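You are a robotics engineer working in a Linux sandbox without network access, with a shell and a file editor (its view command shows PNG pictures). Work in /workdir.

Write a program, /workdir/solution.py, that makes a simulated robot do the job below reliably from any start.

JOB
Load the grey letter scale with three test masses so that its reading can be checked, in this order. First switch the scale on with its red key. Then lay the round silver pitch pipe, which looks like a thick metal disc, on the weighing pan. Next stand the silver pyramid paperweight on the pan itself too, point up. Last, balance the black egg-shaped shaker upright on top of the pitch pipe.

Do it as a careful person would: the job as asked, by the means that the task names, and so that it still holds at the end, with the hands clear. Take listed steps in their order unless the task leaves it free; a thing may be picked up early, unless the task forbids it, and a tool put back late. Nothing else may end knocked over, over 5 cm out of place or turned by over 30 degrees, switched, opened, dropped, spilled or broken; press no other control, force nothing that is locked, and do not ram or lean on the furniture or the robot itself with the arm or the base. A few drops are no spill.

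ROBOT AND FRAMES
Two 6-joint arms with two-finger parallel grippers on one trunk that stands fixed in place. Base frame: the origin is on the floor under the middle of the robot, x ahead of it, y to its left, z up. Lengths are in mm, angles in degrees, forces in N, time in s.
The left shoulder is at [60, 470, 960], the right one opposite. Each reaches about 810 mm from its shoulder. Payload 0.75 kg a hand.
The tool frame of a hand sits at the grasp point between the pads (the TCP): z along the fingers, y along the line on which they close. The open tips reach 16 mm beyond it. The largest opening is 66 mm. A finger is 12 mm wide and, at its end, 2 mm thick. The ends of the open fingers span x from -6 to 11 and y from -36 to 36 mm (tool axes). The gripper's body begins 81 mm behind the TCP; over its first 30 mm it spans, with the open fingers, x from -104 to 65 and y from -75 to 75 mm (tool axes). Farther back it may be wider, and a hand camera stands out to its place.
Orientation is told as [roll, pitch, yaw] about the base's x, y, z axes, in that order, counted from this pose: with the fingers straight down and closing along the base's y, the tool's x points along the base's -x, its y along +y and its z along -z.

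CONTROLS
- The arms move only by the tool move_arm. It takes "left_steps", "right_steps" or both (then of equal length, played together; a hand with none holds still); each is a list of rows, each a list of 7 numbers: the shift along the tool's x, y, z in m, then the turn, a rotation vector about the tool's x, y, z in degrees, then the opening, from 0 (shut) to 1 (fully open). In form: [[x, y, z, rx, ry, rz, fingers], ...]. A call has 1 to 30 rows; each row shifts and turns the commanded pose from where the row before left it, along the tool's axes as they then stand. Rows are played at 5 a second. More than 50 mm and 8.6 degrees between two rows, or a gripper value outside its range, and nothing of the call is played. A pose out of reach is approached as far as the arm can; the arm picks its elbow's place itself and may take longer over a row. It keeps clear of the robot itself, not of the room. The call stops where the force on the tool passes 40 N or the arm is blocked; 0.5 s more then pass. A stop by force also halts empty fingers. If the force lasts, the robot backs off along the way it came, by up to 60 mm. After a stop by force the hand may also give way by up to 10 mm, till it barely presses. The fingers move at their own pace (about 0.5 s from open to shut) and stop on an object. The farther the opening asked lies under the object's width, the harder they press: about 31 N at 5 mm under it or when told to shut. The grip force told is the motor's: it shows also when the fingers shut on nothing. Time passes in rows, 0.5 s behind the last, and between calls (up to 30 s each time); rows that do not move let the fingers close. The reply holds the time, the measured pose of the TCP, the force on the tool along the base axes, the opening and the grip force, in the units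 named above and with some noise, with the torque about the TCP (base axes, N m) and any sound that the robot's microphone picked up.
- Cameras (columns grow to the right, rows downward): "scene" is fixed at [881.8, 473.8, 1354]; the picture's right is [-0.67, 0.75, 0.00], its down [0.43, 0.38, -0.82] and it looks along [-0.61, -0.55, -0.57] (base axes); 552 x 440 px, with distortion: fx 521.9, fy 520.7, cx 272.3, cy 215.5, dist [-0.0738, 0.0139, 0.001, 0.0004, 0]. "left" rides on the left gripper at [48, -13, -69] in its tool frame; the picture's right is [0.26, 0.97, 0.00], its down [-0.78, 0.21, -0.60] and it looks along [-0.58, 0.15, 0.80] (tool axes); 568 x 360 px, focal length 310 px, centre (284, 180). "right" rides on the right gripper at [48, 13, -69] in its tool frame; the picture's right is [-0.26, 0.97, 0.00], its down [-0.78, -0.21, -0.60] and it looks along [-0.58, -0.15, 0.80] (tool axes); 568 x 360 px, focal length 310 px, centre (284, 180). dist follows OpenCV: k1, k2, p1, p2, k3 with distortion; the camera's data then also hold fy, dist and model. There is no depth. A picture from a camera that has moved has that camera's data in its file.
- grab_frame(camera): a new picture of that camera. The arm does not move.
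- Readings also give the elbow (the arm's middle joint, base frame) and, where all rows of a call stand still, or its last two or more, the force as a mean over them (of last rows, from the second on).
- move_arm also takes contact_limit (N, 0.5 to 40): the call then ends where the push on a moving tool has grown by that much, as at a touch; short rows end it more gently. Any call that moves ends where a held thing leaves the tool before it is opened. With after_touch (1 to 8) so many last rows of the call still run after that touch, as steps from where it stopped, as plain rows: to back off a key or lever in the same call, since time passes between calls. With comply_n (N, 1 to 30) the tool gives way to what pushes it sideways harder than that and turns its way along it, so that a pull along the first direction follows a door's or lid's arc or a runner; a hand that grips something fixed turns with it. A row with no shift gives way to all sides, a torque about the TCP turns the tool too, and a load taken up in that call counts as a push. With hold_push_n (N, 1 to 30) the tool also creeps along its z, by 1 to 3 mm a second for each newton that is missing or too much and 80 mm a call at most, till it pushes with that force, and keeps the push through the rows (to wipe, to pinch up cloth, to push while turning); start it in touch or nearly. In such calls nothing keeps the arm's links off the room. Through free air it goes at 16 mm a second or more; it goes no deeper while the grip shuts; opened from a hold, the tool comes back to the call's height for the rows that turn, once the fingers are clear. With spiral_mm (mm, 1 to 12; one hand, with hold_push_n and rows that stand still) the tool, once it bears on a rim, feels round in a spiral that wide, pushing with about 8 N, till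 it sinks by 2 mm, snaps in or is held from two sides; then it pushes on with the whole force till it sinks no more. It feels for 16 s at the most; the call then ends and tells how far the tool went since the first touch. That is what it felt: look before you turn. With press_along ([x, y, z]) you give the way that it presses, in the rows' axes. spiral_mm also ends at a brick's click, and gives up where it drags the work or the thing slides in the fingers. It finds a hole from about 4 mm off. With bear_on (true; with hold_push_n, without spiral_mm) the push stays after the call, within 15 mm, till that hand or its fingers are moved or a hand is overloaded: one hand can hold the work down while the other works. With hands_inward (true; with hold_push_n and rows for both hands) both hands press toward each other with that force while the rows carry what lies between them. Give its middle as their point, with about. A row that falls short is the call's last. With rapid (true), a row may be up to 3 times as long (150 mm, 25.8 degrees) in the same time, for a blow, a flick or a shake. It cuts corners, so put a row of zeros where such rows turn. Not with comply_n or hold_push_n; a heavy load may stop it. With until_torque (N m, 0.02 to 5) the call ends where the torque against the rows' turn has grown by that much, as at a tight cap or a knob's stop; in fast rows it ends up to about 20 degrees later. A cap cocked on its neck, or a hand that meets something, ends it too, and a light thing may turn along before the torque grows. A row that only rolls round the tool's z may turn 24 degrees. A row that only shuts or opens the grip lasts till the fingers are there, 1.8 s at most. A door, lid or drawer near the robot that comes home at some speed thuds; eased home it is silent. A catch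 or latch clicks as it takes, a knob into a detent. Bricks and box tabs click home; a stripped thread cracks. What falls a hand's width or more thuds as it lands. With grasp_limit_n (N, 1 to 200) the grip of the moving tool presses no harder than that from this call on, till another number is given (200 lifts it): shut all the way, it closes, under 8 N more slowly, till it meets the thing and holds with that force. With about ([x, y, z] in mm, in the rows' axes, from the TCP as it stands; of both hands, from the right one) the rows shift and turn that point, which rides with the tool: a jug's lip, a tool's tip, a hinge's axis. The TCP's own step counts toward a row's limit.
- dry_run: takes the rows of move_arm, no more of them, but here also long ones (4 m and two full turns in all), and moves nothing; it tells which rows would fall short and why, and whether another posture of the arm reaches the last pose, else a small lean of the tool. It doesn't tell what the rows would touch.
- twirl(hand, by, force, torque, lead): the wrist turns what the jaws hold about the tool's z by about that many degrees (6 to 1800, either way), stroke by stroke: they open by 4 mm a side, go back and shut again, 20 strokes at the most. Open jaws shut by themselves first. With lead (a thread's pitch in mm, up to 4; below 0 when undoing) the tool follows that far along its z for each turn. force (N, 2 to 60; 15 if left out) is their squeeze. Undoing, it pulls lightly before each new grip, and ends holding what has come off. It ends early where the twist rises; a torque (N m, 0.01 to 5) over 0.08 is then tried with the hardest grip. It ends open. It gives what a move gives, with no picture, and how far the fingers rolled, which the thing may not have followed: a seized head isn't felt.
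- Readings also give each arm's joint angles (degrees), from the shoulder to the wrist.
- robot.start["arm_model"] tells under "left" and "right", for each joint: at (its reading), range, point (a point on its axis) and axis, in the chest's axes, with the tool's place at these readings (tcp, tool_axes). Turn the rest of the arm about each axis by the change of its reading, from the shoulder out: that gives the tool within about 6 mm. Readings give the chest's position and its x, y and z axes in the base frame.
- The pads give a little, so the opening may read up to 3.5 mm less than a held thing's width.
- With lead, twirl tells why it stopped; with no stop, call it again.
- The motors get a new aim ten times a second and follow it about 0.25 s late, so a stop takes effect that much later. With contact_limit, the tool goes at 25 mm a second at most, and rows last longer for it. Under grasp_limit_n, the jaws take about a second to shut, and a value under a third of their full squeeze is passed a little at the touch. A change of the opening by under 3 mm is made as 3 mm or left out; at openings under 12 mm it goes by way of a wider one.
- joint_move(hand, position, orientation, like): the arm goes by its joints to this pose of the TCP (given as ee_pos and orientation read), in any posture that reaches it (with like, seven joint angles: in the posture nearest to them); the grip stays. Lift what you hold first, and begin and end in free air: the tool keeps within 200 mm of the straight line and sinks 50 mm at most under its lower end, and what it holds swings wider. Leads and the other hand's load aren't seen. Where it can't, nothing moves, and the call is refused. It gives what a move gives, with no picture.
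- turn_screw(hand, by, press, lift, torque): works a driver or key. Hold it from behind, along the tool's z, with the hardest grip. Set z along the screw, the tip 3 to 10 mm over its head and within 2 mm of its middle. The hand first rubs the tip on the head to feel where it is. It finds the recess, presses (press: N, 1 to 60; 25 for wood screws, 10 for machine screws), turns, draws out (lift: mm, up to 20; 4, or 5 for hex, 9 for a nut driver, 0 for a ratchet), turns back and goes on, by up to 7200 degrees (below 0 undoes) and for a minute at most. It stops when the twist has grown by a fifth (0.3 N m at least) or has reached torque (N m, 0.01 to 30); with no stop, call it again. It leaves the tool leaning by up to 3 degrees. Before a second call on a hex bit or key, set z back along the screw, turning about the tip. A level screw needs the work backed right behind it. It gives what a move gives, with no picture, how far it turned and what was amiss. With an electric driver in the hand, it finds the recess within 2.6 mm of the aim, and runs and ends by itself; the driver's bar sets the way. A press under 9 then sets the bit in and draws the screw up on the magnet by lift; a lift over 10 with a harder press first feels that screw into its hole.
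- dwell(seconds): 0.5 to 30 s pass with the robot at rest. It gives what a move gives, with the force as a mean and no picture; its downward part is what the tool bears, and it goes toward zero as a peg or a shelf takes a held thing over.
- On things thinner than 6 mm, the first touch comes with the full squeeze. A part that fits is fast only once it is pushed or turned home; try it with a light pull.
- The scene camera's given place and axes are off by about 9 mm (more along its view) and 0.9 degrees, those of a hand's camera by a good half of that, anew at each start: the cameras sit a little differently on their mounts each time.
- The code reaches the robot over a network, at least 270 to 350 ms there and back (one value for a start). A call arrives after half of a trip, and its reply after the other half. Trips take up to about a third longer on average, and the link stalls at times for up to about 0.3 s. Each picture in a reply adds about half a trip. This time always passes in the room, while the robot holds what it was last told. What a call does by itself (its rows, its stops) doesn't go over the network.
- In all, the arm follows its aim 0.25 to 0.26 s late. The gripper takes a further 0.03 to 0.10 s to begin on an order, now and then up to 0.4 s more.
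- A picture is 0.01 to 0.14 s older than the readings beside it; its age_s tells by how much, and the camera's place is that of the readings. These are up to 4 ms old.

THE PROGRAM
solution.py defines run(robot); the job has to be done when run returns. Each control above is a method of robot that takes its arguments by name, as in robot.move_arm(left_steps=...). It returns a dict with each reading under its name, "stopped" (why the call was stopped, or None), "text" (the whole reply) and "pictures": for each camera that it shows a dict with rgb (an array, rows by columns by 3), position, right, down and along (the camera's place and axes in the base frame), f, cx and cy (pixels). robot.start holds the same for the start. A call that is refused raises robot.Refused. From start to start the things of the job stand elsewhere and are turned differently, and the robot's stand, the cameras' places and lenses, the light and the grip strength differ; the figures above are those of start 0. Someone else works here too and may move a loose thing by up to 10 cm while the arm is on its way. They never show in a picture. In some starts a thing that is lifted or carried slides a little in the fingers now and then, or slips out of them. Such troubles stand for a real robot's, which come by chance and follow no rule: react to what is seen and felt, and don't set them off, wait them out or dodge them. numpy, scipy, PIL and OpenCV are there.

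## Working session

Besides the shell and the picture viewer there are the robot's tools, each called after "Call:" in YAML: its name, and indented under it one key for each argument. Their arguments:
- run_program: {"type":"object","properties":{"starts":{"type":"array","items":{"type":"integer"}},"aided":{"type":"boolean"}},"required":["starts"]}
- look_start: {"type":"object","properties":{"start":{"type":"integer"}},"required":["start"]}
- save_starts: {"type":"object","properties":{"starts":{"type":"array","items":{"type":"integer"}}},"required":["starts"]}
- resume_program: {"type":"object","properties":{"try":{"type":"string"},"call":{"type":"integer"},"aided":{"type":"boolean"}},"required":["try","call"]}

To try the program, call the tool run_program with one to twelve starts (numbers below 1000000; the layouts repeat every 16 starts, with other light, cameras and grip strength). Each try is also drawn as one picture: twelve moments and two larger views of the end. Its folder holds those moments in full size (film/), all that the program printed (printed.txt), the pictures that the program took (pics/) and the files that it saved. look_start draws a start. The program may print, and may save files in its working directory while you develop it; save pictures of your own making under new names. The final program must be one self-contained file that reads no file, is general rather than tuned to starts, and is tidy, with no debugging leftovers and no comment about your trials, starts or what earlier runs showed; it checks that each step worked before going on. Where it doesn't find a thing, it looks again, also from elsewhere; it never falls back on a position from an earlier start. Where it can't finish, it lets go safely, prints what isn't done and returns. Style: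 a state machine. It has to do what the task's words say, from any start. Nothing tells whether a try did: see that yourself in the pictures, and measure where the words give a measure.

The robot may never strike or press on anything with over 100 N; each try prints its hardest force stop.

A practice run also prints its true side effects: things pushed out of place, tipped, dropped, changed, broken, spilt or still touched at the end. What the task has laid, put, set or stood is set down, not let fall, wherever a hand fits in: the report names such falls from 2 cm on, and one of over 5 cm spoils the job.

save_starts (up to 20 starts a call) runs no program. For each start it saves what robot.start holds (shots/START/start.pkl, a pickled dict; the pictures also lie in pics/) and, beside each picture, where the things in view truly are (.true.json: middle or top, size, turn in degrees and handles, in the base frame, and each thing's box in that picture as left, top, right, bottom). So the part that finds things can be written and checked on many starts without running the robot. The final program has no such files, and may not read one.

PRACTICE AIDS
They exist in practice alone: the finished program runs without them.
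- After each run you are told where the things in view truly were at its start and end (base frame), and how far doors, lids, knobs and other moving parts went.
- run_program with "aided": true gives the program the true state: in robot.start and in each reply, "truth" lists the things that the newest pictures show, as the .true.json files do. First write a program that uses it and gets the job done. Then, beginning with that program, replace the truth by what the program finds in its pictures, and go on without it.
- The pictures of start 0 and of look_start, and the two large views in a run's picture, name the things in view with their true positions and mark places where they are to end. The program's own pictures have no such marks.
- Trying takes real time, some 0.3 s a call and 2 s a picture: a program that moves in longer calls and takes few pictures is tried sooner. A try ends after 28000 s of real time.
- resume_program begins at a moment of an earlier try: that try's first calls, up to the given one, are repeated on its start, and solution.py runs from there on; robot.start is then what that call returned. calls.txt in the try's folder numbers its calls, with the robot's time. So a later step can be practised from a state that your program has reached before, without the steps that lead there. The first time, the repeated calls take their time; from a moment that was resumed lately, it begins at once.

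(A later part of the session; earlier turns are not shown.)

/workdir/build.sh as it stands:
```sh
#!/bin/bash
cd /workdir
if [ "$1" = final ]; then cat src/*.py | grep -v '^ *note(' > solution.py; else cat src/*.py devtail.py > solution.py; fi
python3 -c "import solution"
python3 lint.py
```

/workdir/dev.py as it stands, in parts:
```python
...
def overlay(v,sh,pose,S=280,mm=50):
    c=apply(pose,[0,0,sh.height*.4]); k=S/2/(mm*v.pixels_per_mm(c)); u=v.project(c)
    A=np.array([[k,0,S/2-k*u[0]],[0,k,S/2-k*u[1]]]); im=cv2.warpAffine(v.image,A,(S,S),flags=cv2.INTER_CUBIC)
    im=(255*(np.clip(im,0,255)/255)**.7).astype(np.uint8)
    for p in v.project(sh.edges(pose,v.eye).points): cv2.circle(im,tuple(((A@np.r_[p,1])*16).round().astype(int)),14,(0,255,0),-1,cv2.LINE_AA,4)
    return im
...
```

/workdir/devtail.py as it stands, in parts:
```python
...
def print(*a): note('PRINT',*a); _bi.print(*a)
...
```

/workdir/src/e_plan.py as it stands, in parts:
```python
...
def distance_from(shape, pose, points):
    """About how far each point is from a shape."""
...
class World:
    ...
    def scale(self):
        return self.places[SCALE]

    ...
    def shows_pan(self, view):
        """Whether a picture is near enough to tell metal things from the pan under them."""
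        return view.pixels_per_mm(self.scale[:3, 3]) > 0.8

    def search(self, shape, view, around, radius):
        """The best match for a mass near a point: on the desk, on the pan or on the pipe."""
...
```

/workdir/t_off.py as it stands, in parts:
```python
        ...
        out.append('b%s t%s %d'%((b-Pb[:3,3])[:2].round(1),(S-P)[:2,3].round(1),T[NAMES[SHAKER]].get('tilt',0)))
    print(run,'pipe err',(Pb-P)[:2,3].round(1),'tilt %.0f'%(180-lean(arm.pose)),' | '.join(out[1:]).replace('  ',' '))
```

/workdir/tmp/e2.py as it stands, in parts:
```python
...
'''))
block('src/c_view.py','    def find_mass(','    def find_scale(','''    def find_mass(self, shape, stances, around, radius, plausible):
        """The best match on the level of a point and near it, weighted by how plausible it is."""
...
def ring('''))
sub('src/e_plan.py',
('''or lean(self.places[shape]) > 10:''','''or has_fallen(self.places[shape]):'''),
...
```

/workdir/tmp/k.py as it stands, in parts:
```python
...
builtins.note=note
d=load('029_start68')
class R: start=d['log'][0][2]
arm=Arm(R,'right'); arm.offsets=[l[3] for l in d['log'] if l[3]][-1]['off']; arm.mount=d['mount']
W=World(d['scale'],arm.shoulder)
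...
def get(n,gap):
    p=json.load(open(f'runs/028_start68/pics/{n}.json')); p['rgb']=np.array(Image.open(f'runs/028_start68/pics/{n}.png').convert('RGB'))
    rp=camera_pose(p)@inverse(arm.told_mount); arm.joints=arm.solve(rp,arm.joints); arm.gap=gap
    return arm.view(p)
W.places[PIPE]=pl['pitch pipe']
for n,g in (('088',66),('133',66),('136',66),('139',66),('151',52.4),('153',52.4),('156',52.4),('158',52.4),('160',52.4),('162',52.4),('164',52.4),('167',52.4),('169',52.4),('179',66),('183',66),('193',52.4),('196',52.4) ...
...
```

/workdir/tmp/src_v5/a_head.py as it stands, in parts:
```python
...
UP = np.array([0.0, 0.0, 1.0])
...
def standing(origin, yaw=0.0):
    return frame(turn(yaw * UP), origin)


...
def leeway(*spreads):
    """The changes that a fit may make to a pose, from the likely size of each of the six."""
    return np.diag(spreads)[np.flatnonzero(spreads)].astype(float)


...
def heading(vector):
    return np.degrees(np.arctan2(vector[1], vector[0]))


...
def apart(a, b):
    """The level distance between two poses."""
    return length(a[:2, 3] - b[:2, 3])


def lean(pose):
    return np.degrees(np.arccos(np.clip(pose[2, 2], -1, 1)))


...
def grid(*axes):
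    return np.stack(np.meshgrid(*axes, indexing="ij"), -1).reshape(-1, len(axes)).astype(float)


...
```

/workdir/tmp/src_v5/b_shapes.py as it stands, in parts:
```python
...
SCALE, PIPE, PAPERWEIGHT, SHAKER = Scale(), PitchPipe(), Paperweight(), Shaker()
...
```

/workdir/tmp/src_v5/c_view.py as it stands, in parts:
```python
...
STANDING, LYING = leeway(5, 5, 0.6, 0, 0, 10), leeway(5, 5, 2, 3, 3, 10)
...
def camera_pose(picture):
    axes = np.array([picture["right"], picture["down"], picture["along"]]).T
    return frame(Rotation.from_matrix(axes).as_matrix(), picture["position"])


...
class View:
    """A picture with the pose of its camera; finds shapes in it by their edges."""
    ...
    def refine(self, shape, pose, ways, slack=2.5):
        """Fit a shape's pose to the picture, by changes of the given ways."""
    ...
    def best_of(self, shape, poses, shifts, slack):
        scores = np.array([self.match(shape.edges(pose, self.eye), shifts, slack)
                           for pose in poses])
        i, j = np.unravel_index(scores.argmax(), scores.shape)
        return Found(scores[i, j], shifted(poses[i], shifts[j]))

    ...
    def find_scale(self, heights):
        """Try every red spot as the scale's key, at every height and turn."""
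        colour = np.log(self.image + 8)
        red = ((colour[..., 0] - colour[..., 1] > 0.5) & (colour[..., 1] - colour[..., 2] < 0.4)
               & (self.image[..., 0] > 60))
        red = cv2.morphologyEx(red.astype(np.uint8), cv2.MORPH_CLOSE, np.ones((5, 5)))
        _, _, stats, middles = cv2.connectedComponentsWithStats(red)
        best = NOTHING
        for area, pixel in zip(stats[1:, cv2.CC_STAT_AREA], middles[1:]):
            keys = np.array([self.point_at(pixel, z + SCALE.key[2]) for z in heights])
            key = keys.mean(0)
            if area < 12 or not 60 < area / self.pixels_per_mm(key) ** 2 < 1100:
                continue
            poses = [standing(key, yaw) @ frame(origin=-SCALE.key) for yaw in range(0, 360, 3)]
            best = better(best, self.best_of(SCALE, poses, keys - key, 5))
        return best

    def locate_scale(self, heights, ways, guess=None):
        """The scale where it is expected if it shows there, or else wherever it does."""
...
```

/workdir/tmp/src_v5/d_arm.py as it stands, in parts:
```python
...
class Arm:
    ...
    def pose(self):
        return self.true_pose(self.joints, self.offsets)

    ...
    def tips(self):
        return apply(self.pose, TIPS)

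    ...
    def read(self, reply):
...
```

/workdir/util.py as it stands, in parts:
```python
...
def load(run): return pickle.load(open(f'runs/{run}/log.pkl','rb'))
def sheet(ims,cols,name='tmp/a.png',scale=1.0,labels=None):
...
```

```bash
cd /workdir && cat > tmp/e.py <<'E'
def sub(p,old,new):
    s=open(p).read(); assert s.count(old)==1,(p,old); open(p,'w').write(s.replace(old,new))
sub('src/e_plan.py','self.scale[:3, 3]) > 0.8\n','self.scale[:3, 3]) > 0.85\n')
sub('src/c_view.py','''        red = ((colour[..., 0] - colour[..., 1] > 0.5) & (colour[..., 1] - colour[..., 2] < 0.4)
               & (self.image[..., 0] > 60))
''','''        reddish, yellowish = colour[..., 0] - colour[..., 1], colour[..., 1] - colour[..., 2]
        red = (reddish > 0.27 + 0.6 * yellowish) & (yellowish < 0.4) & (self.image[..., 0] > 60)
''')
E
python3 tmp/e.py && ./build.sh && cat > tmp/k8.py <<'E'
from dev import *
import builtins,os
from PIL import Image
builtins.note=lambda *a:None
rows=[]; hand=[]; seen=set()
def get(p):
    pic=json.load(open(p)); pic['rgb']=np.array(Image.open(p[:-4]+'png').convert('RGB')); return View(pic,camera_pose(pic))
for p in sorted(glob.glob('runs/0[23]*/pics/006_scene.json'),reverse=True):
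    s=p.split('/')[1][4:]
    if s in seen: continue
    seen.add(s); v=get(p); t=time.time()
    f=v.locate_scale(np.arange(660,960,8.),leeway(20,20,20,2,2,5)); t=time.time()-t
    sc=standing(f.pose[:3,3]+(25,-25,0),heading(f.pose[:3,0])+1.5)
    g=v.best_of(SCALE,[sc],grid(*[range(-54,55,3)]*2,[0]),5).pose; f2=v.locate_scale([sc[2,3]],leeway(20,20,20,.5,.5,5),g)
    rows.append((round(f.score,2),round(f2.score,2),round(apart(f.pose,f2.pose)),round(f.pose[2,3]),round(t,1),s))
    H=[q for q in sorted(glob.glob(os.path.dirname(p)+'/0*[tT].json')) if '000_' not in q]
    for q in (H[3:6] if s=='start82' else H[:3]):
        hand.append((round(get(q).locate_scale(f.pose[2,3]+np.arange(-60,61,6.),leeway(20,20,20,5,5,5)).score,2),s))
print(len(rows),'max t',max(r[4] for r in rows),'max apart',max(r[2] for r in rows),'z',min(r[3] for r in rows),max(r[3] for r in rows)); print(sorted(rows)[:4]); print(len(hand),sorted(hand)[:5])
E
OMP_NUM_THREADS=1 python3 - < tmp/k8.py
```

```text
name trouble 1276
name trouble 1275
unused set()
long [] lines 1706
58 max t 0.4 max apart 5 z 810 860
[(0.77, 0.77, 5, 826, 0.4, 'start82'), (0.89, 0.89, 0, 855, 0.1, 'start73'), (0.91, 0.91, 0, 824, 0.1, 'start81'), (0.93, 0.93, 0, 825, 0.2, 'start5')]
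174 [(0.86, 'start58'), (0.88, 'start41'), (0.88, 'start42'), (0.88, 'start5'), (0.89, 'start0')]
```

Call:
run_program:
  starts: [82]
  aided: true

```text
start 82: the program ran to its end; ended at 222 s after 136 calls; force stops 0; side effects: none; picture: runs/033_start82/film.png
truly, at the start (base frame, mm): letter scale power key middle [400.0, 130.0, 817.0], slid to -0.0 (shut 0.0, open 3.0); pitch pipe middle [350.0, 20.0, 801.0], turned 36.0 degrees; letter scale weighing pan top [496.0, 97.0, 826.0], turned -129.0 degrees; pyramid paperweight middle [584.0, 194.0, 829.0], turned -48.0 degrees; tall hand shaker middle [395.0, 268.0, 827.0], turned 170.0 degrees; letter scale tare key middle [382.0, 108.0, 817.0], slid to -0.0 (shut 0.0, open 3.0); letter scale pan middle [496.0, 97.0, 824.0], slid to -0.0 (shut -1.0, open 6.0); letter scale middle [476.0, 113.0, 804.0], turned -129.0 degrees; certificate middle [617.0, 334.0, 793.0], its own corners [[583.0, 458.0, 793.0], [489.0, 344.0, 793.0], [651.0, 210.0, 794.0], [745.0, 324.0, 793.0]], 100% lying open; internet router pairing key middle [638.0, -32.0, 827.0], slid to -0.0 (shut 0.0, open 3.0); letter scale cord middle [625.0, -142.0, 809.0]; internet router power switch middle [664.0, -53.0, 830.0], turned to 24.0 degrees (shut 0.0, open 24.0); counter right top drawer middle [562.0, 230.0, 613.0], slid to 0.0 (shut 0.0, open 360.0)
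truly, at the end (base frame, mm): letter scale power key middle [400.0, 130.0, 817.0], slid to -0.0 (shut 0.0, open 3.0); pitch pipe middle [452.0, 77.0, 833.0], turned 46.0 degrees; letter scale weighing pan top [495.0, 97.0, 825.0], turned -129.0 degrees; pyramid paperweight middle [504.0, 144.0, 861.0], turned -27.0 degrees; tall hand shaker middle [454.0, 76.0, 875.0], turned 160.0 degrees; letter scale tare key middle [382.0, 108.0, 817.0], slid to -0.0 (shut 0.0, open 3.0); letter scale middle [476.0, 113.0, 804.0], turned -129.0 degrees; letter scale pan middle [495.0, 97.0, 823.0], slid to 0.8 (shut -1.0, open 6.0); paper shredder start key middle [235.0, -271.0, 675.0], slid to -0.0 (shut 0.0, open 3.0)
truly, parts that move: letter scale power key slides from 0 (shut) to 3 (open) mm: -0 at the start, -0 to 1.8 on the way, -0 at the end; letter scale tare key slides from 0 (shut) to 3 (open) mm: -0 at the start, -0 to -0 on the way, -0 at the end; letter scale pan slides from -1 (shut) to 6 (open) mm: -0 at the start, -0 to 2.8 on the way, 0.8 at the end; internet router pairing key slides from 0 (shut) to 3 (open) mm: -0 at the start, -0 to -0 on the way, -0 at the end; internet router power switch turns from 0 (shut) to 24 (open) degrees: 24 at the start, 24 to 24 on the way, 24 at the end; counter right top drawer slides from 0 (shut) to 360 (open) mm: 0 at the start, 0 to 0 on the way, 0 at the end; paper shredder power switch turns from 0 (shut) to 24 (open) degrees: -0 at the start, -0 to -0 on the way, -0 at the end; paper shredder start key slides from 0 (shut) to 3 (open) mm: -0 at the start, -0 to -0 on the way, -0 at the end
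The scale is on and loaded.
```

```bash
cd /workdir && cat > tmp/k9.py <<'E'
import glob,numpy as np
from PIL import Image
from util import *
P=sorted(glob.glob('runs/031_start79/pics/*right.png'))[9:57]
sheet([255*(np.array(Image.open(p).convert('RGB'))/255.)**.7 for p in P],8,scale=.33,labels=[p[-13:-10] for p in P])
E
python3 - < tmp/k9.py
```

```text
(no output)
```

View /workdir/tmp/a.png

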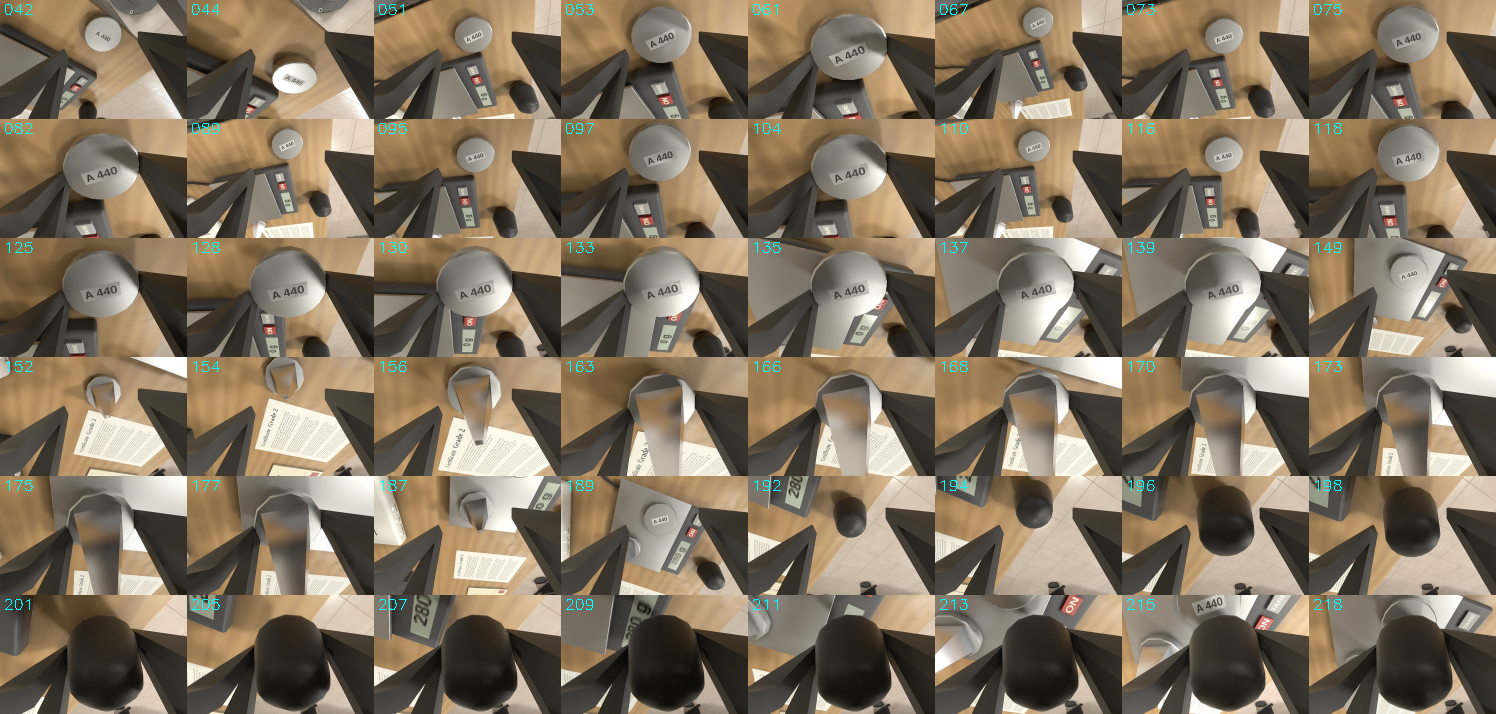

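Call:
run_program:
  starts: [79]
  aided: true

```text
start 79: the program ran to its end; ended at 228 s after 143 calls; force stops 0; side effects: none; picture: runs/034_start79/film.png
truly, at the start (base frame, mm): letter scale power key middle [394.0, -167.0, 821.0], slid to -0.0 (shut 0.0, open 3.0); pitch pipe middle [266.0, -197.0, 805.0], turned 99.0 degrees; letter scale weighing pan top [433.0, -260.0, 830.0], turned -178.0 degrees; pyramid paperweight middle [578.0, -290.0, 833.0], turned -13.0 degrees; tall hand shaker middle [467.0, -78.0, 831.0], turned 14.0 degrees; letter scale tare key middle [366.0, -168.0, 821.0], slid to -0.0 (shut 0.0, open 3.0); letter scale pan middle [433.0, -260.0, 828.0], slid to -0.0 (shut -1.0, open 6.0); internet router pairing key middle [432.0, -452.0, 831.0], slid to -0.0 (shut 0.0, open 3.0); internet router power switch middle [433.0, -486.0, 834.0], turned to 24.0 degrees (shut 0.0, open 24.0); letter scale middle [432.0, -235.0, 808.0], turned -178.0 degrees; letter scale cord middle [340.0, -515.0, 814.0]; internet router right aerial middle [421.0, -560.0, 879.0], turned to 0.0 degrees (shut 0.0, open 80.0); letter scale plug middle [330.0, -645.0, 927.0], turned -178.0 degrees; internet router middle [503.0, -492.0, 813.0], turned -178.0 degrees; internet router left aerial middle [591.0, -553.0, 879.0], turned to 0.0 degrees (shut 0.0, open 80.0)
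truly, at the end (base frame, mm): letter scale power key middle [394.0, -167.0, 821.0], slid to -0.0 (shut 0.0, open 3.0); pitch pipe middle [392.0, -239.0, 837.0], turned 79.0 degrees; letter scale weighing pan top [434.0, -260.0, 829.0], turned -178.0 degrees; pyramid paperweight middle [475.0, -279.0, 865.0], turned -22.0 degrees; tall hand shaker middle [393.0, -238.0, 879.0], turned 4.0 degrees; internet router pairing key middle [432.0, -452.0, 831.0], slid to -0.0 (shut 0.0, open 3.0); letter scale plug middle [330.0, -645.0, 927.0], turned -178.0 degrees; internet router right aerial middle [421.0, -560.0, 879.0], turned to 0.0 degrees (shut 0.0, open 80.0); letter scale pan middle [434.0, -260.0, 827.0], slid to 0.8 (shut -1.0, open 6.0); internet router power switch middle [433.0, -486.0, 834.0], turned to 24.0 degrees (shut 0.0, open 24.0); letter scale cord middle [340.0, -515.0, 814.0]; letter scale tare key middle [366.0, -168.0, 821.0], slid to -0.0 (shut 0.0, open 3.0); letter scale middle [432.0, -235.0, 808.0], turned -178.0 degrees; internet router middle [503.0, -492.0, 813.0], turned -178.0 degrees; internet router left aerial middle [591.0, -553.0, 879.0], turned to 0.0 degrees (shut 0.0, open 80.0); book middle [431.0, -488.0, 1508.0], turned -178.0 degrees
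truly, parts that move: letter scale power key slides from 0 (shut) to 3 (open) mm: -0 at the start, -0 to 2.6 on the way, -0 at the end; letter scale tare key slides from 0 (shut) to 3 (open) mm: -0 at the start, -0 to -0 on the way, -0 at the end; letter scale pan slides from -1 (shut) to 6 (open) mm: -0 at the start, -0 to 2.7 on the way, 0.8 at the end; internet router pairing key slides from 0 (shut) to 3 (open) mm: -0 at the start, -0 to -0 on the way, -0 at the end; internet router power switch turns from 0 (shut) to 24 (open) degrees: 24 at the start, 24 to 24 on the way, 24 at the end; internet router right aerial turns from 0 (shut) to 80 (open) degrees: 0 at the start, 0 to 0 on the way, 0 at the end; internet router left aerial turns from 0 (shut) to 80 (open) degrees: 0 at the start, 0 to 0 on the way, 0 at the end; counter right top drawer slides from 0 (shut) to 360 (open) mm: 0 at the start, 0 to 0 on the way, 0 at the end
The scale is on and loaded.
```

```bash
cd /workdir && cat > tmp/k3.py <<'E'
exec(open('tmp/k.py').read().split("W.places[PIPE]=")[0].replace('029_start68','034_start79').replace('028_start68','031_start79'))
ims=[]
for a,b in (('053','061'),('075','082'),('097','104'),('118','125')):
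    v=get(a+'_right',66); f=W.search(PIPE,v,arm.tips,40); p=f.pose
    v=get(b+'_right',58.3); f=v.refine(PIPE,p,STANDING,4); f2=v.refine(PIPE,p,leeway(5,5,5,3,3,10),4)
    print(b,'%.2f'%f.score,'tips-pipe (tool axes)',(arm.tips-f.pose[:3,3])@arm.pose[:3,:3],(arm.tips-f2.pose[:3,3])@arm.pose[:3,:3],'lean %.1f'%lean(f2.pose),'tips over desk %.1f'%(arm.tips[2]-W.desk),'gap to scale %.1f'%(distance_from(SCALE,W.scale,p[None,:3,3]+5*UP)[0]-30),'tilt %.0f'%(180-lean(arm.pose)))
    ims.append(overlay(v,PIPE,f.pose,380,45))
sheet(ims,4)
E
OMP_NUM_THREADS=1 python3 - < tmp/k3.py; sed -n 40,62p runs/031_start79/calls.txt | sed 's/ s move_arm/m/; s/ s grab_frame/g/' | tr '\n' ';'; echo; grep -h -B3 "STOP" runs/02[1579]*/notes.txt | grep -B3 "left the tool" | cut -c1-110 | head -50
```

```text
{'letter scale': array([ 427.  , -252.06,  829.38]), 'shaker': array([ 386.53, -230.7 ,  846.43]), 'pitch pipe': array([ 385.34, -231.72,  829.38]), 'paperweight': array([ 470.27, -270.62,  827.87])}
061 0.91 tips-pipe (tool axes) [-0.59  0.05 -0.68] [-0.84  0.04 -0.37] lean 0.8 tips over desk 1.3 gap to scale 8.1 tilt 0
082 0.86 tips-pipe (tool axes) [-0.24 -0.01 -0.66] [-0.54 -0.12 -0.17] lean 1.0 tips over desk 1.3 gap to scale 9.9 tilt 0
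104 0.83 tips-pipe (tool axes) [ 0.11  0.02 -0.71] [-0.01  0.   -0.56] lean 0.2 tips over desk 1.2 gap to scale 11.6 tilt 0
125 0.78 tips-pipe (tool axes) [-0.27  0.27 -1.69] [-1.14  0.32 -0.73] lean 1.1 tips over desk 1.2 gap to scale 13.4 tilt 0
40 85.0g;41 87.6m;42 87.9g;43 90.6m;44 92.2m;45 93.8m;46 94.9m;47 96.7m;48 97.0g;49 99.8m;50 101.8m;51 104.6m;52 106.0m;53 106.4g;54 108.2m;55 109.3 s joint_move;56 114.3m;57 114.6g;58 115.2g;59 117.8m;60 118.2g;61 120.8m;62 122.4m;
[74] grip 53.60 0.55 [-0.1  2.2 -0.6]
[74] STATE carry
[77] hold 53.60 0.30 0.33 -6.4 [-145   94   12]
[78] STOP stopped in row 6 (right hand): the held thing left the tool; the commanded pose is now the
--
[102] STATE carry
[104] hold 53.70 0.89 0.89 0.1 [-134   57   11]
[106] hold 53.70 0.87 0.87 0.1 [-106   45   14]
[107] STOP stopped in row 5 (right hand): the held thing left the tool; the commanded pose is now the
--
[41] down [ 1.7 -0.2 -0.8]
[43] grip 58.20 0.95 [0.1 0.  0.6]
[43] STATE carry
[44] STOP stopped in row 6 (left hand): the held thing left the tool; the commanded pose is now the 
--
[44] STATE carry
[46] hold 58.20 0.77 0.77 -0.1 [ 134 -113   15]
[48] hold 58.20 0.80 0.80 -0.1 [117 -85  11]
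[49] STOP stopped in row 5 (right hand): the held thing left the tool; the commanded pose is now the
--
[77] grip 54.80 0.74 [ 3.1 -2.8  0.2]
[77] STATE carry
[80] hold 54.80 0.71 0.73 -0.1 [-142   42   10]
[81] STOP stopped in row 5 (left hand): the held thing left the tool; the commanded pose is now the 
--
[86] down [-0.2 -0.3 -1.1]
[88] grip 53.60 0.92 [-0.   0.4  0.7]
[88] STATE carry
[89] STOP stopped in row 6 (left hand): the held thing left the tool; the commanded pose is now the 
--
[39] down [-0.5 -1.3  0.6]
[41] grip 58.20 0.80 [ 1.1 -1.9  0.5]
[41] STATE carry
[42] STOP stopped in row 5 (right hand): the held thing left the tool; the commanded pose is now the
```

View /workdir/tmp/a.png

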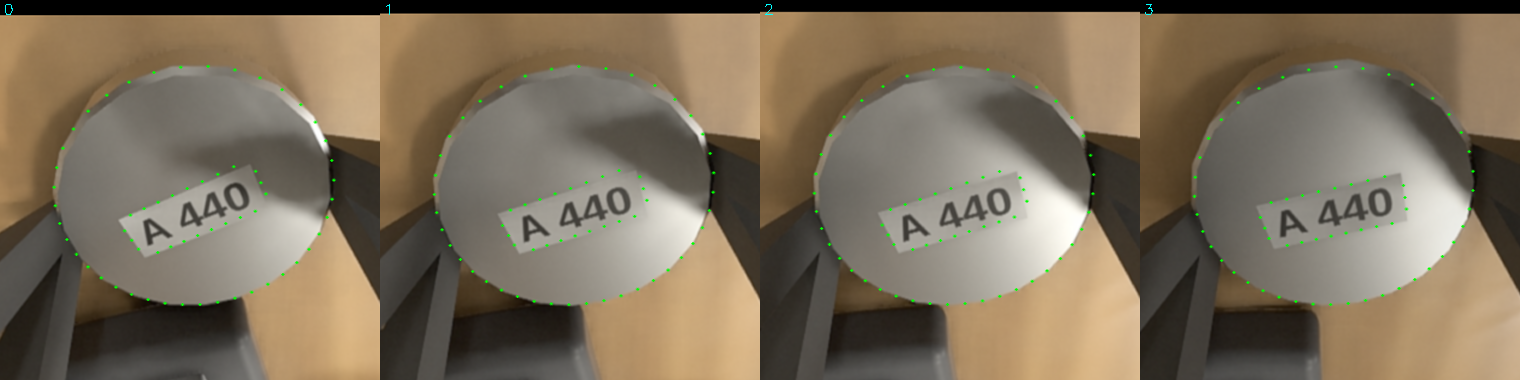

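```bash
cd /workdir && rm -rf tmp/src_v6; cp -r src tmp/src_v6; ./build.sh final; cp solution.py tmp/final_v6.py; grep -c "note\|_TRUTH\|_DONE" solution.py; diff tmp/final_v5.py solution.py | grep '^>' | head -60
```

```text
name trouble 1276
name trouble 1275
unused set()
long [] lines 1706
0
>         reddish, yellowish = colour[..., 0] - colour[..., 1], colour[..., 1] - colour[..., 2]
>         red = (reddish > 0.27 + 0.6 * yellowish) & (yellowish < 0.4) & (self.image[..., 0] > 60)
>     def shows_pan(self, view):
>         """Whether a picture is near enough to tell metal things from the pan under them."""
>         return view.pixels_per_mm(self.scale[:3, 3]) > 0.85
> 
>             weight = 1.0 if shape is SHAKER else 1.2 * (axis[2] == 1 and self.shows_pan(view))
>             distinct = self.shows_pan(view) or not self.over_pan(pose[:3, 3], 0)
>             if distinct and view.share_in_sight(shape.edges(pose, view.eye).points) > 0.7:
>         self.scene_aligned = False  # whether that pose was set right by the scale
>         guess = view.best_of(SCALE, [world.scale], grid(*[range(-54, 55, 3)] * 2, [0]), 5).pose
>         found = view.locate_scale([world.scale[2, 3]], leeway(20, 20, 20, 0.5, 0.5, 5), guess)
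>         self.scene_aligned = found.score >= World.SURE and apart(found.pose, world.scale) < 55
>         if self.scene_aligned:
>             self.overviews.append(view)
>                                  for each in self.overviews)) for shape in MASSES}
>         self.insist_on(shape, self.look_round())
>         self.look_round()
> 
>     def look_round(self):
>         """Follow the things that are not being handled, and return the hand's view."""
>         arm, loaded = self.arm, self.loaded
>         views = [self.scene_view(), arm.view()] if self.scene_aligned else [arm.view()]
>         for view in views:
>             if self.held is not None:
>                 in_hand = apply(arm.pose @ self.held, mass_balls(self.mass)[:, :3])
>                 view.hide(view.project(in_hand), 8)
>             self.world.observe(view, but=self.mass)
>         if loaded - self.loaded:
>             raise Trouble("the load on the pan has moved")
>         return views[-1]
```

Call:
run_program:
  starts: [87,88,89,90,91,92,93,94,95,96,97,98]

```text
start 87: the program ran to its end; ended at 218 s after 140 calls; force stops 0; side effects: none; picture: runs/035_start87/film.png
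truly, at the start (base frame, mm): letter scale power key middle [383.0, -213.0, 831.0], slid to -0.0 (shut 0.0, open 3.0); pitch pipe middle [278.0, -223.0, 815.0], turned -19.0 degrees; letter scale weighing pan top [416.0, -308.0, 840.0], turned 179.0 degrees; pyramid paperweight middle [558.0, -408.0, 843.0], turned -56.0 degrees; tall hand shaker middle [549.0, -138.0, 841.0], turned 89.0 degrees; letter scale tare key middle [355.0, -212.0, 831.0], slid to -0.0 (shut 0.0, open 3.0); letter scale pan middle [416.0, -308.0, 838.0], slid to -0.0 (shut -1.0, open 6.0); internet router pairing key middle [401.0, -500.0, 841.0], slid to -0.0 (shut 0.0, open 3.0); internet router power switch middle [400.0, -533.0, 844.0], turned to 24.0 degrees (shut 0.0, open 24.0); internet router right aerial middle [383.0, -607.0, 889.0], turned to 0.0 degrees (shut 0.0, open 80.0); letter scale middle [416.0, -283.0, 818.0], turned 179.0 degrees; letter scale cord middle [305.0, -557.0, 823.0]; letter scale plug middle [286.0, -685.0, 937.0], turned 179.0 degrees; internet router middle [470.0, -545.0, 823.0], turned 179.0 degrees; internet router left aerial middle [553.0, -611.0, 889.0], turned to 0.0 degrees (shut 0.0, open 80.0); book middle [398.0, -536.0, 1518.0], turned 178.0 degrees
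truly, at the end (base frame, mm): letter scale power key middle [383.0, -213.0, 831.0], slid to -0.0 (shut 0.0, open 3.0); pitch pipe middle [375.0, -285.0, 847.0], turned -8.0 degrees; letter scale weighing pan top [416.0, -308.0, 839.0], turned 179.0 degrees; pyramid paperweight middle [457.0, -333.0, 875.0], turned -56.0 degrees; tall hand shaker middle [378.0, -283.0, 889.0], turned 90.0 degrees; letter scale pan middle [416.0, -308.0, 837.0], slid to 0.8 (shut -1.0, open 6.0); internet router pairing key middle [401.0, -500.0, 841.0], slid to -0.0 (shut 0.0, open 3.0); internet router power switch middle [400.0, -533.0, 844.0], turned to 24.0 degrees (shut 0.0, open 24.0); letter scale tare key middle [355.0, -212.0, 831.0], slid to -0.0 (shut 0.0, open 3.0); letter scale middle [416.0, -283.0, 818.0], turned 179.0 degrees; internet router right aerial middle [383.0, -607.0, 889.0], turned to 0.0 degrees (shut 0.0, open 80.0); letter scale cord middle [305.0, -557.0, 823.0]; letter scale plug middle [286.0, -685.0, 937.0], turned 179.0 degrees; internet router middle [470.0, -545.0, 823.0], turned 179.0 degrees; internet router left aerial middle [553.0, -611.0, 889.0], turned to 0.0 degrees (shut 0.0, open 80.0); book middle [398.0, -536.0, 1518.0], turned 178.0 degrees
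truly, parts that move: letter scale power key slides from 0 (shut) to 3 (open) mm: -0 at the start, -0 to 2.3 on the way, -0 at the end; letter scale tare key slides from 0 (shut) to 3 (open) mm: -0 at the start, -0 to -0 on the way, -0 at the end; letter scale pan slides from -1 (shut) to 6 (open) mm: -0 at the start, -0 to 3 on the way, 0.8 at the end; internet router pairing key slides from 0 (shut) to 3 (open) mm: -0 at the start, -0 to -0 on the way, -0 at the end; internet router power switch turns from 0 (shut) to 24 (open) degrees: 24 at the start, 24 to 24 on the way, 24 at the end; internet router right aerial turns from 0 (shut) to 80 (open) degrees: 0 at the start, 0 to 0 on the way, 0 at the end; internet router left aerial turns from 0 (shut) to 80 (open) degrees: 0 at the start, 0 to 0 on the way, 0 at the end; counter right top drawer slides from 0 (shut) to 360 (open) mm: 0 at the start, 0 to 0 on the way, 0 at the end
The scale is on and loaded.

start 88: the program ran to its end; ended at 229 s after 143 calls; force stops 0; side effects: none; picture: runs/035_start88/film.png
truly, at the start (base frame, mm): letter scale power key middle [409.0, 112.0, 822.0], slid to -0.0 (shut 0.0, open 3.0); pitch pipe middle [396.0, -24.0, 806.0], turned 122.0 degrees; letter scale weighing pan top [502.0, 73.0, 831.0], turned -133.0 degrees; pyramid paperweight middle [623.0, 159.0, 834.0], turned -115.0 degrees; tall hand shaker middle [551.0, 209.0, 832.0], turned 69.0 degrees; letter scale tare key middle [390.0, 91.0, 822.0], slid to -0.0 (shut 0.0, open 3.0); letter scale pan middle [502.0, 73.0, 829.0], slid to -0.0 (shut -1.0, open 6.0); letter scale middle [484.0, 90.0, 809.0], turned -133.0 degrees; letter scale cord middle [615.0, -174.0, 814.0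]; internet router pairing key middle [636.0, -65.0, 832.0], slid to -0.0 (shut 0.0, open 3.0); internet router power switch middle [661.0, -88.0, 835.0], turned to 24.0 degrees (shut 0.0, open 24.0); paper shredder start key middle [218.0, -277.0, 680.0], slid to -0.0 (shut 0.0, open 3.0); internet router right aerial middle [705.0, -149.0, 880.0], turned to 0.0 degrees (shut 0.0, open 80.0); paper shredder feed lid middle [372.0, -338.0, 684.0], turned to -0.0 degrees (shut 0.0, open 95.0); certificate middle [639.0, 301.0, 798.0], its own corners [[613.0, 427.0, 798.0], [511.0, 319.0, 798.0], [664.0, 175.0, 799.0], [766.0, 283.0, 798.0]], 100% lying open; internet router middle [715.0, -43.0, 814.0], turned -133.0 degrees
truly, at the end (base frame, mm): letter scale power key middle [409.0, 112.0, 822.0], slid to -0.0 (shut 0.0, open 3.0); pitch pipe middle [460.0, 57.0, 838.0], turned 173.0 degrees; letter scale weighing pan top [502.0, 73.0, 830.0], turned -133.0 degrees; pyramid paperweight middle [515.0, 121.0, 866.0], turned -175.0 degrees; tall hand shaker middle [462.0, 55.0, 880.0], turned -2.0 degrees; letter scale tare key middle [389.0, 91.0, 822.0], slid to -0.0 (shut 0.0, open 3.0); paper shredder start key middle [218.0, -277.0, 680.0], slid to -0.0 (shut 0.0, open 3.0); paper shredder power switch middle [170.0, -328.0, 683.0], turned to -0.0 degrees (shut 0.0, open 24.0); paper shredder plug middle [468.0, -523.0, 858.0], turned -133.0 degrees; letter scale middle [484.0, 90.0, 809.0], turned -133.0 degrees
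truly, parts that move: letter scale power key slides from 0 (shut) to 3 (open) mm: -0 at the start, -0 to 2.1 on the way, -0 at the end; letter scale tare key slides from 0 (shut) to 3 (open) mm: -0 at the start, -0 to -0 on the way, -0 at the end; letter scale pan slides from -1 (shut) to 6 (open) mm: -0 at the start, -0 to 2.6 on the way, 0.8 at the end; internet router pairing key slides from 0 (shut) to 3 (open) mm: -0 at the start, -0 to -0 on the way, -0 at the end; internet router power switch turns from 0 (shut) to 24 (open) degrees: 24 at the start, 24 to 24 on the way, 24 at the end; paper shredder start key slides from 0 (shut) to 3 (open) mm: -0 at the start, -0 to -0 on the way, -0 at the end; internet router right aerial turns from 0 (shut) to 80 (open) degrees: 0 at the start, 0 to 0 on the way, 0 at the end; paper shredder feed lid turns from 0 (shut) to 95 (open) degrees: -0 at the start, -0 to -0 on the way, -0 at the end
The scale is on and loaded.

start 89: the program ran to its end; ended at 256 s after 157 calls; force stops 0; side effects: none; picture: runs/035_start89/film.png
truly, at the start (base frame, mm): letter scale power key middle [392.0, 140.0, 822.0], slid to -0.0 (shut 0.0, open 3.0); pitch pipe middle [326.0, 46.0, 806.0], turned 58.0 degrees; letter scale weighing pan top [487.0, 105.0, 831.0], turned -130.0 degrees; pyramid paperweight middle [522.0, 252.0, 834.0], turned 26.0 degrees; tall hand shaker middle [439.0, 323.0, 832.0], turned -88.0 degrees; letter scale tare key middle [374.0, 118.0, 822.0], slid to -0.0 (shut 0.0, open 3.0); letter scale pan middle [487.0, 105.0, 829.0], slid to -0.0 (shut -1.0, open 6.0); letter scale middle [468.0, 121.0, 809.0], turned -130.0 degrees; internet router pairing key middle [627.0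, -26.0, 832.0], slid to -0.0 (shut 0.0, open 3.0); letter scale cord middle [612.0, -136.0, 815.0]; internet router power switch middle [653.0, -47.0, 835.0], turned to 24.0 degrees (shut 0.0, open 24.0); internet router right aerial middle [700.0, -107.0, 880.0], turned to 0.0 degrees (shut 0.0, open 80.0); internet router middle [705.0, 0.0, 814.0], turned -130.0 degrees; certificate middle [612.0, 340.0, 799.0], its own corners [[581.0, 464.0, 799.0], [484.0, 352.0, 799.0], [644.0, 215.0, 800.0], [740.0, 328.0, 799.0]], 100% lying open; letter scale plug middle [700.0, -231.0, 928.0], turned -130.0 degrees; paper shredder start key middle [220.0, -258.0, 680.0], slid to -0.0 (shut 0.0, open 3.0)
truly, at the end (base frame, mm): letter scale power key middle [392.0, 140.0, 822.0], slid to -0.0 (shut 0.0, open 3.0); pitch pipe middle [444.0, 87.0, 839.0], turned 36.0 degrees; letter scale weighing pan top [487.0, 106.0, 831.0], turned -130.0 degrees; pyramid paperweight middle [494.0, 150.0, 867.0], turned -14.0 degrees; tall hand shaker middle [443.0, 86.0, 881.0], turned -109.0 degrees; letter scale tare key middle [374.0, 119.0, 822.0], slid to -0.0 (shut 0.0, open 3.0); letter scale middle [468.0, 122.0, 809.0], turned -130.0 degrees; letter scale pan middle [487.0, 106.0, 829.0], slid to 0.8 (shut -1.0, open 6.0); paper shredder power switch middle [175.0, -312.0, 683.0], turned to -0.0 degrees (shut 0.0, open 24.0); paper shredder start key middle [220.0, -258.0, 680.0], slid to -0.0 (shut 0.0, open 3.0); paper shredder plug middle [481.0, -491.0, 858.0], turned -130.0 degrees
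truly, parts that move: letter scale power key slides from 0 (shut) to 3 (open) mm: -0 at the start, -0 to 2.8 on the way, -0 at the end; letter scale tare key slides from 0 (shut) to 3 (open) mm: -0 at the start, -0 to -0 on the way, -0 at the end; letter scale pan slides from -1 (shut) to 6 (open) mm: -0 at the start, -0 to 3.3 on the way, 0.8 at the end; internet router pairing key slides from 0 (shut) to 3 (open) mm: -0 at the start, -0 to -0 on the way, -0 at the end; internet router power switch turns from 0 (shut) to 24 (open) degrees: 24 at the start, 24 to 24 on the way, 24 at the end; internet router right aerial turns from 0 (shut) to 80 (open) degrees: 0 at the start, 0 to 0 on the way, 0 at the end; paper shredder start key slides from 0 (shut) to 3 (open) mm: -0 at the start, -0 to -0 on the way, -0 at the end; paper shredder feed lid turns from 0 (shut) to 95 (open) degrees: -0 at the start, -0 to -0 on the way, -0 at the end
Setback: the pitch pipe is not to be seen where it was
The scale is on and loaded.

start 90: the program ran to its end; ended at 229 s after 148 calls; force stops 0; side effects: none; picture: runs/035_start90/film.png
truly, at the start (base frame, mm): letter scale power key middle [464.0, 117.0, 818.0], slid to -0.0 (shut 0.0, open 3.0); pitch pipe middle [416.0, 3.0, 802.0], turned 59.0 degrees; letter scale weighing pan top [555.0, 73.0, 827.0], turned -136.0 degrees; pyramid paperweight middle [664.0, 166.0, 830.0], turned 117.0 degrees; tall hand shaker middle [579.0, 256.0, 829.0], turned -13.0 degrees; letter scale tare key middle [444.0, 97.0, 818.0], slid to -0.0 (shut 0.0, open 3.0); letter scale pan middle [555.0, 73.0, 825.0], slid to -0.0 (shut -1.0, open 6.0); letter scale middle [538.0, 91.0, 805.0], turned -136.0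 degrees; paper shredder start key middle [255.0, -263.0, 676.0], slid to -0.0 (shut 0.0, open 3.0); letter scale cord middle [656.0, -179.0, 811.0]; internet router pairing key middle [682.0, -71.0, 828.0], slid to -0.0 (shut 0.0, open 3.0); paper shredder feed lid middle [405.0, -331.0, 681.0], turned to -0.0 degrees (shut 0.0, open 95.0); internet router power switch middle [706.0, -95.0, 831.0], turned to 24.0 degrees (shut 0.0, open 24.0); paper shredder power switch middle [204.0, -311.0, 679.0], turned to -0.0 degrees (shut 0.0, open 24.0); internet router right aerial middle [747.0, -158.0, 876.0], turned to 0.0 degrees (shut 0.0, open 80.0); certificate middle [702.0, 295.0, 795.0], its own corners [[683.0, 422.0, 795.0], [576.0, 319.0, 795.0], [722.0, 168.0, 796.0], [829.0, 270.0, 795.0]], 100% lying open
truly, at the end (base frame, mm): letter scale power key middle [464.0, 117.0, 818.0], slid to -0.0 (shut 0.0, open 3.0); pitch pipe middle [512.0, 58.0, 835.0], turned 30.0 degrees; letter scale weighing pan top [555.0, 73.0, 827.0], turned -136.0 degrees; pyramid paperweight middle [571.0, 119.0, 863.0], turned 86.0 degrees; tall hand shaker middle [516.0, 58.0, 877.0], turned -34.0 degrees; letter scale tare key middle [444.0, 97.0, 818.0], slid to -0.0 (shut 0.0, open 3.0); paper shredder power switch middle [204.0, -311.0, 679.0], turned to -0.0 degrees (shut 0.0, open 24.0); paper shredder start key middle [255.0, -263.0, 676.0], slid to -0.0 (shut 0.0, open 3.0); paper shredder plug middle [492.0, -520.0, 854.0], turned -136.0 degrees
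truly, parts that move: letter scale power key slides from 0 (shut) to 3 (open) mm: -0 at the start, -0 to 2.2 on the way, -0 at the end; letter scale tare key slides from 0 (shut) to 3 (open) mm: -0 at the start, -0 to -0 on the way, -0 at the end; letter scale pan slides from -1 (shut) to 6 (open) mm: -0 at the start, -0 to 1.8 on the way, 0.8 at the end; paper shredder start key slides from 0 (shut) to 3 (open) mm: -0 at the start, -0 to -0 on the way, -0 at the end; internet router pairing key slides from 0 (shut) to 3 (open) mm: -0 at the start, -0 to -0 on the way, -0 at the end; paper shredder feed lid turns from 0 (shut) to 95 (open) degrees: -0 at the start, -0 to -0 on the way, -0 at the end; internet router power switch turns from 0 (shut) to 24 (open) degrees: 24 at the start, 24 to 24 on the way, 24 at the end; paper shredder power switch turns from 0 (shut) to 24 (open) degrees: -0 at the start, -0 to -0 on the way, -0 at the end
Setback: the pitch pipe is not where it was
The scale is on and loaded.

start 91: the program ran to its end; ended at 217 s after 141 calls; force stops 0; side effects: none; picture: runs/035_start91/film.png
truly, at the start (base frame, mm): letter scale power key middle [375.0, -210.0, 823.0], slid to -0.0 (shut 0.0, open 3.0); pitch pipe middle [274.0, -284.0, 807.0], turned -1.0 degrees; letter scale weighing pan top [407.0, -306.0, 832.0], turned 178.0 degrees; pyramid paperweight middle [569.0, -406.0, 835.0], turned 102.0 degrees; tall hand shaker middle [558.0, -219.0, 833.0], turned 69.0 degrees; letter scale tare key middle [347.0, -209.0, 823.0], slid to -0.0 (shut 0.0, open 3.0); internet router right aerial middle [371.0, -605.0, 881.0], turned to 0.0 degrees (shut 0.0, open 80.0); internet router pairing key middle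 [390.0, -498.0, 833.0], slid to -0.0 (shut 0.0, open 3.0); letter scale plug middle [273.0, -682.0, 929.0], turned 178.0 degrees; internet router power switch middle [389.0, -531.0, 836.0], turned to 24.0 degrees (shut 0.0, open 24.0); letter scale cord middle [294.0, -553.0, 816.0]; letter scale middle [408.0, -281.0, 810.0], turned 178.0 degrees; letter scale pan middle [407.0, -306.0, 830.0], slid to -0.0 (shut -1.0, open 6.0); internet router middle [458.0, -543.0, 815.0], turned 178.0 degrees; internet router left aerial middle [541.0, -611.0, 881.0], turned to 0.0 degrees (shut 0.0, open 80.0); internet router plug middle [603.0, -694.0, 929.0], turned 178.0 degrees
truly, at the end (base frame, mm): letter scale power key middle [375.0, -210.0, 823.0], slid to -0.0 (shut 0.0, open 3.0); pitch pipe middle [368.0, -282.0, 840.0], turned 19.0 degrees; letter scale weighing pan top [407.0, -306.0, 832.0], turned 178.0 degrees; pyramid paperweight middle [450.0, -334.0, 868.0], turned 122.0 degrees; tall hand shaker middle [369.0, -281.0, 882.0], turned 69.0 degrees; internet router right aerial middle [371.0, -605.0, 881.0], turned to 0.0 degrees (shut 0.0, open 80.0); internet router pairing key middle [390.0, -498.0, 833.0], slid to -0.0 (shut 0.0, open 3.0); letter scale plug middle [273.0, -682.0, 929.0], turned 178.0 degrees; internet router power switch middle [389.0, -531.0, 836.0], turned to 24.0 degrees (shut 0.0, open 24.0); letter scale cord middle [294.0, -553.0, 816.0]; letter scale pan middle [407.0, -306.0, 830.0], slid to 0.8 (shut -1.0, open 6.0); internet router middle [458.0, -543.0, 815.0], turned 178.0 degrees; letter scale middle [408.0, -281.0, 810.0], turned 178.0 degrees; letter scale tare key middle [347.0, -209.0, 823.0], slid to -0.0 (shut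 0.0, open 3.0); internet router left aerial middle [541.0, -611.0, 881.0], turned to 0.0 degrees (shut 0.0, open 80.0); book middle [457.0, -539.0, 1503.0], turned 178.0 degrees
truly, parts that move: letter scale power key slides from 0 (shut) to 3 (open) mm: -0 at the start, -0 to 2.6 on the way, -0 at the end; letter scale tare key slides from 0 (shut) to 3 (open) mm: -0 at the start, -0 to -0 on the way, -0 at the end; internet router right aerial turns from 0 (shut) to 80 (open) degrees: 0 at the start, 0 to 0 on the way, 0 at the end; internet router pairing key slides from 0 (shut) to 3 (open) mm: -0 at the start, -0 to -0 on the way, -0 at the end; internet router power switch turns from 0 (shut) to 24 (open) degrees: 24 at the start, 24 to 24 on the way, 24 at the end; letter scale pan slides from -1 (shut) to 6 (open) mm: -0 at the start, -0 to 2.7 on the way, 0.8 at the end; internet router left aerial turns from 0 (shut) to 80 (open) degrees: 0 at the start, 0 to 0 on the way, 0 at the end; counter right top drawer slides from 0 (shut) to 360 (open) mm: 0 at the start, 0 to 0 on the way, 0 at the end
The scale is on and loaded.

start 92: the program ran to its end; ended at 224 s after 140 calls; force stops 0; side effects: none; picture: runs/035_start92/film.png
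truly, at the start (base frame, mm): letter scale power key middle [390.0, -244.0, 822.0], slid to -0.0 (shut 0.0, open 3.0); pitch pipe middle [290.0, -212.0, 806.0], turned 1.0 degrees; letter scale weighing pan top [414.0, -342.0, 831.0], turned 174.0 degrees; pyramid paperweight middle [546.0, -441.0, 834.0], turned -157.0 degrees; tall hand shaker middle [558.0, -172.0, 832.0], turned -173.0 degrees; letter scale tare key middle [362.0, -241.0, 822.0], slid to -0.0 (shut 0.0, open 3.0); letter scale pan middle [414.0, -342.0, 829.0], slid to -0.0 (shut -1.0, open 6.0); internet router pairing key middle [383.0, -532.0, 832.0], slid to -0.0 (shut 0.0, open 3.0); letter scale middle [417.0, -317.0, 809.0], turned 174.0 degrees; internet router power switch middle [379.0, -565.0, 835.0], turned to 24.0 degrees (shut 0.0, open 24.0); internet router right aerial middle [356.0, -637.0, 880.0], turned to 0.0 degrees (shut 0.0, open 80.0); letter scale cord middle [283.0, -580.0, 814.0]; letter scale plug middle [252.0, -706.0, 928.0], turned 174.0 degrees; internet router middle [448.0, -582.0, 814.0], turned 174.0 degrees; internet router left aerial middle [525.0, -656.0, 880.0], turned to 0.0 degrees (shut 0.0, open 80.0)
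truly, at the end (base frame, mm): letter scale power key middle [390.0, -244.0, 822.0], slid to -0.0 (shut 0.0, open 3.0); pitch pipe middle [374.0, -316.0, 838.0], turned 12.0 degrees; letter scale weighing pan top [414.0, -342.0, 830.0], turned 174.0 degrees; pyramid paperweight middle [451.0, -370.0, 866.0], turned -157.0 degrees; tall hand shaker middle [375.0, -317.0, 880.0], turned -173.0 degrees; letter scale pan middle [414.0, -342.0, 828.0], slid to 0.8 (shut -1.0, open 6.0); letter scale tare key middle [362.0, -241.0, 822.0], slid to -0.0 (shut 0.0, open 3.0); letter scale middle [417.0, -317.0, 809.0], turned 174.0 degrees; internet router pairing key middle [383.0, -532.0, 832.0], slid to -0.0 (shut 0.0, open 3.0); internet router power switch middle [379.0, -565.0, 835.0], turned to 24.0 degrees (shut 0.0, open 24.0); internet router right aerial middle [356.0, -637.0, 880.0], turned to 0.0 degrees (shut 0.0, open 80.0); letter scale cord middle [283.0, -580.0, 814.0]; letter scale plug middle [252.0, -706.0, 928.0], turned 174.0 degrees; internet router middle [448.0, -582.0, 814.0], turned 174.0 degrees; internet router left aerial middle [525.0, -656.0, 880.0], turned to 0.0 degrees (shut 0.0, open 80.0)
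truly, parts that move: letter scale power key slides from 0 (shut) to 3 (open) mm: -0 at the start, -0 to 2.5 on the way, -0 at the end; letter scale tare key slides from 0 (shut) to 3 (open) mm: -0 at the start, -0 to -0 on the way, -0 at the end; letter scale pan slides from -1 (shut) to 6 (open) mm: -0 at the start, -0 to 3.2 on the way, 0.8 at the end; internet router pairing key slides from 0 (shut) to 3 (open) mm: -0 at the start, -0 to -0 on the way, -0 at the end; internet router power switch turns from 0 (shut) to 24 (open) degrees: 24 at the start, 24 to 24 on the way, 24 at the end; internet router right aerial turns from 0 (shut) to 80 (open) degrees: 0 at the start, 0 to 0 on the way, 0 at the end; internet router left aerial turns from 0 (shut) to 80 (open) degrees: 0 at the start, 0 to 0 on the way, 0 at the end; counter right top drawer slides from 0 (shut) to 360 (open) mm: 0 at the start, 0 to 0 on the way, 0 at the end
The scale is on and loaded.

start 93: the program ran to its end; ended at 218 s after 137 calls; force stops 0; side effects: none; picture: runs/035_start93/film.png
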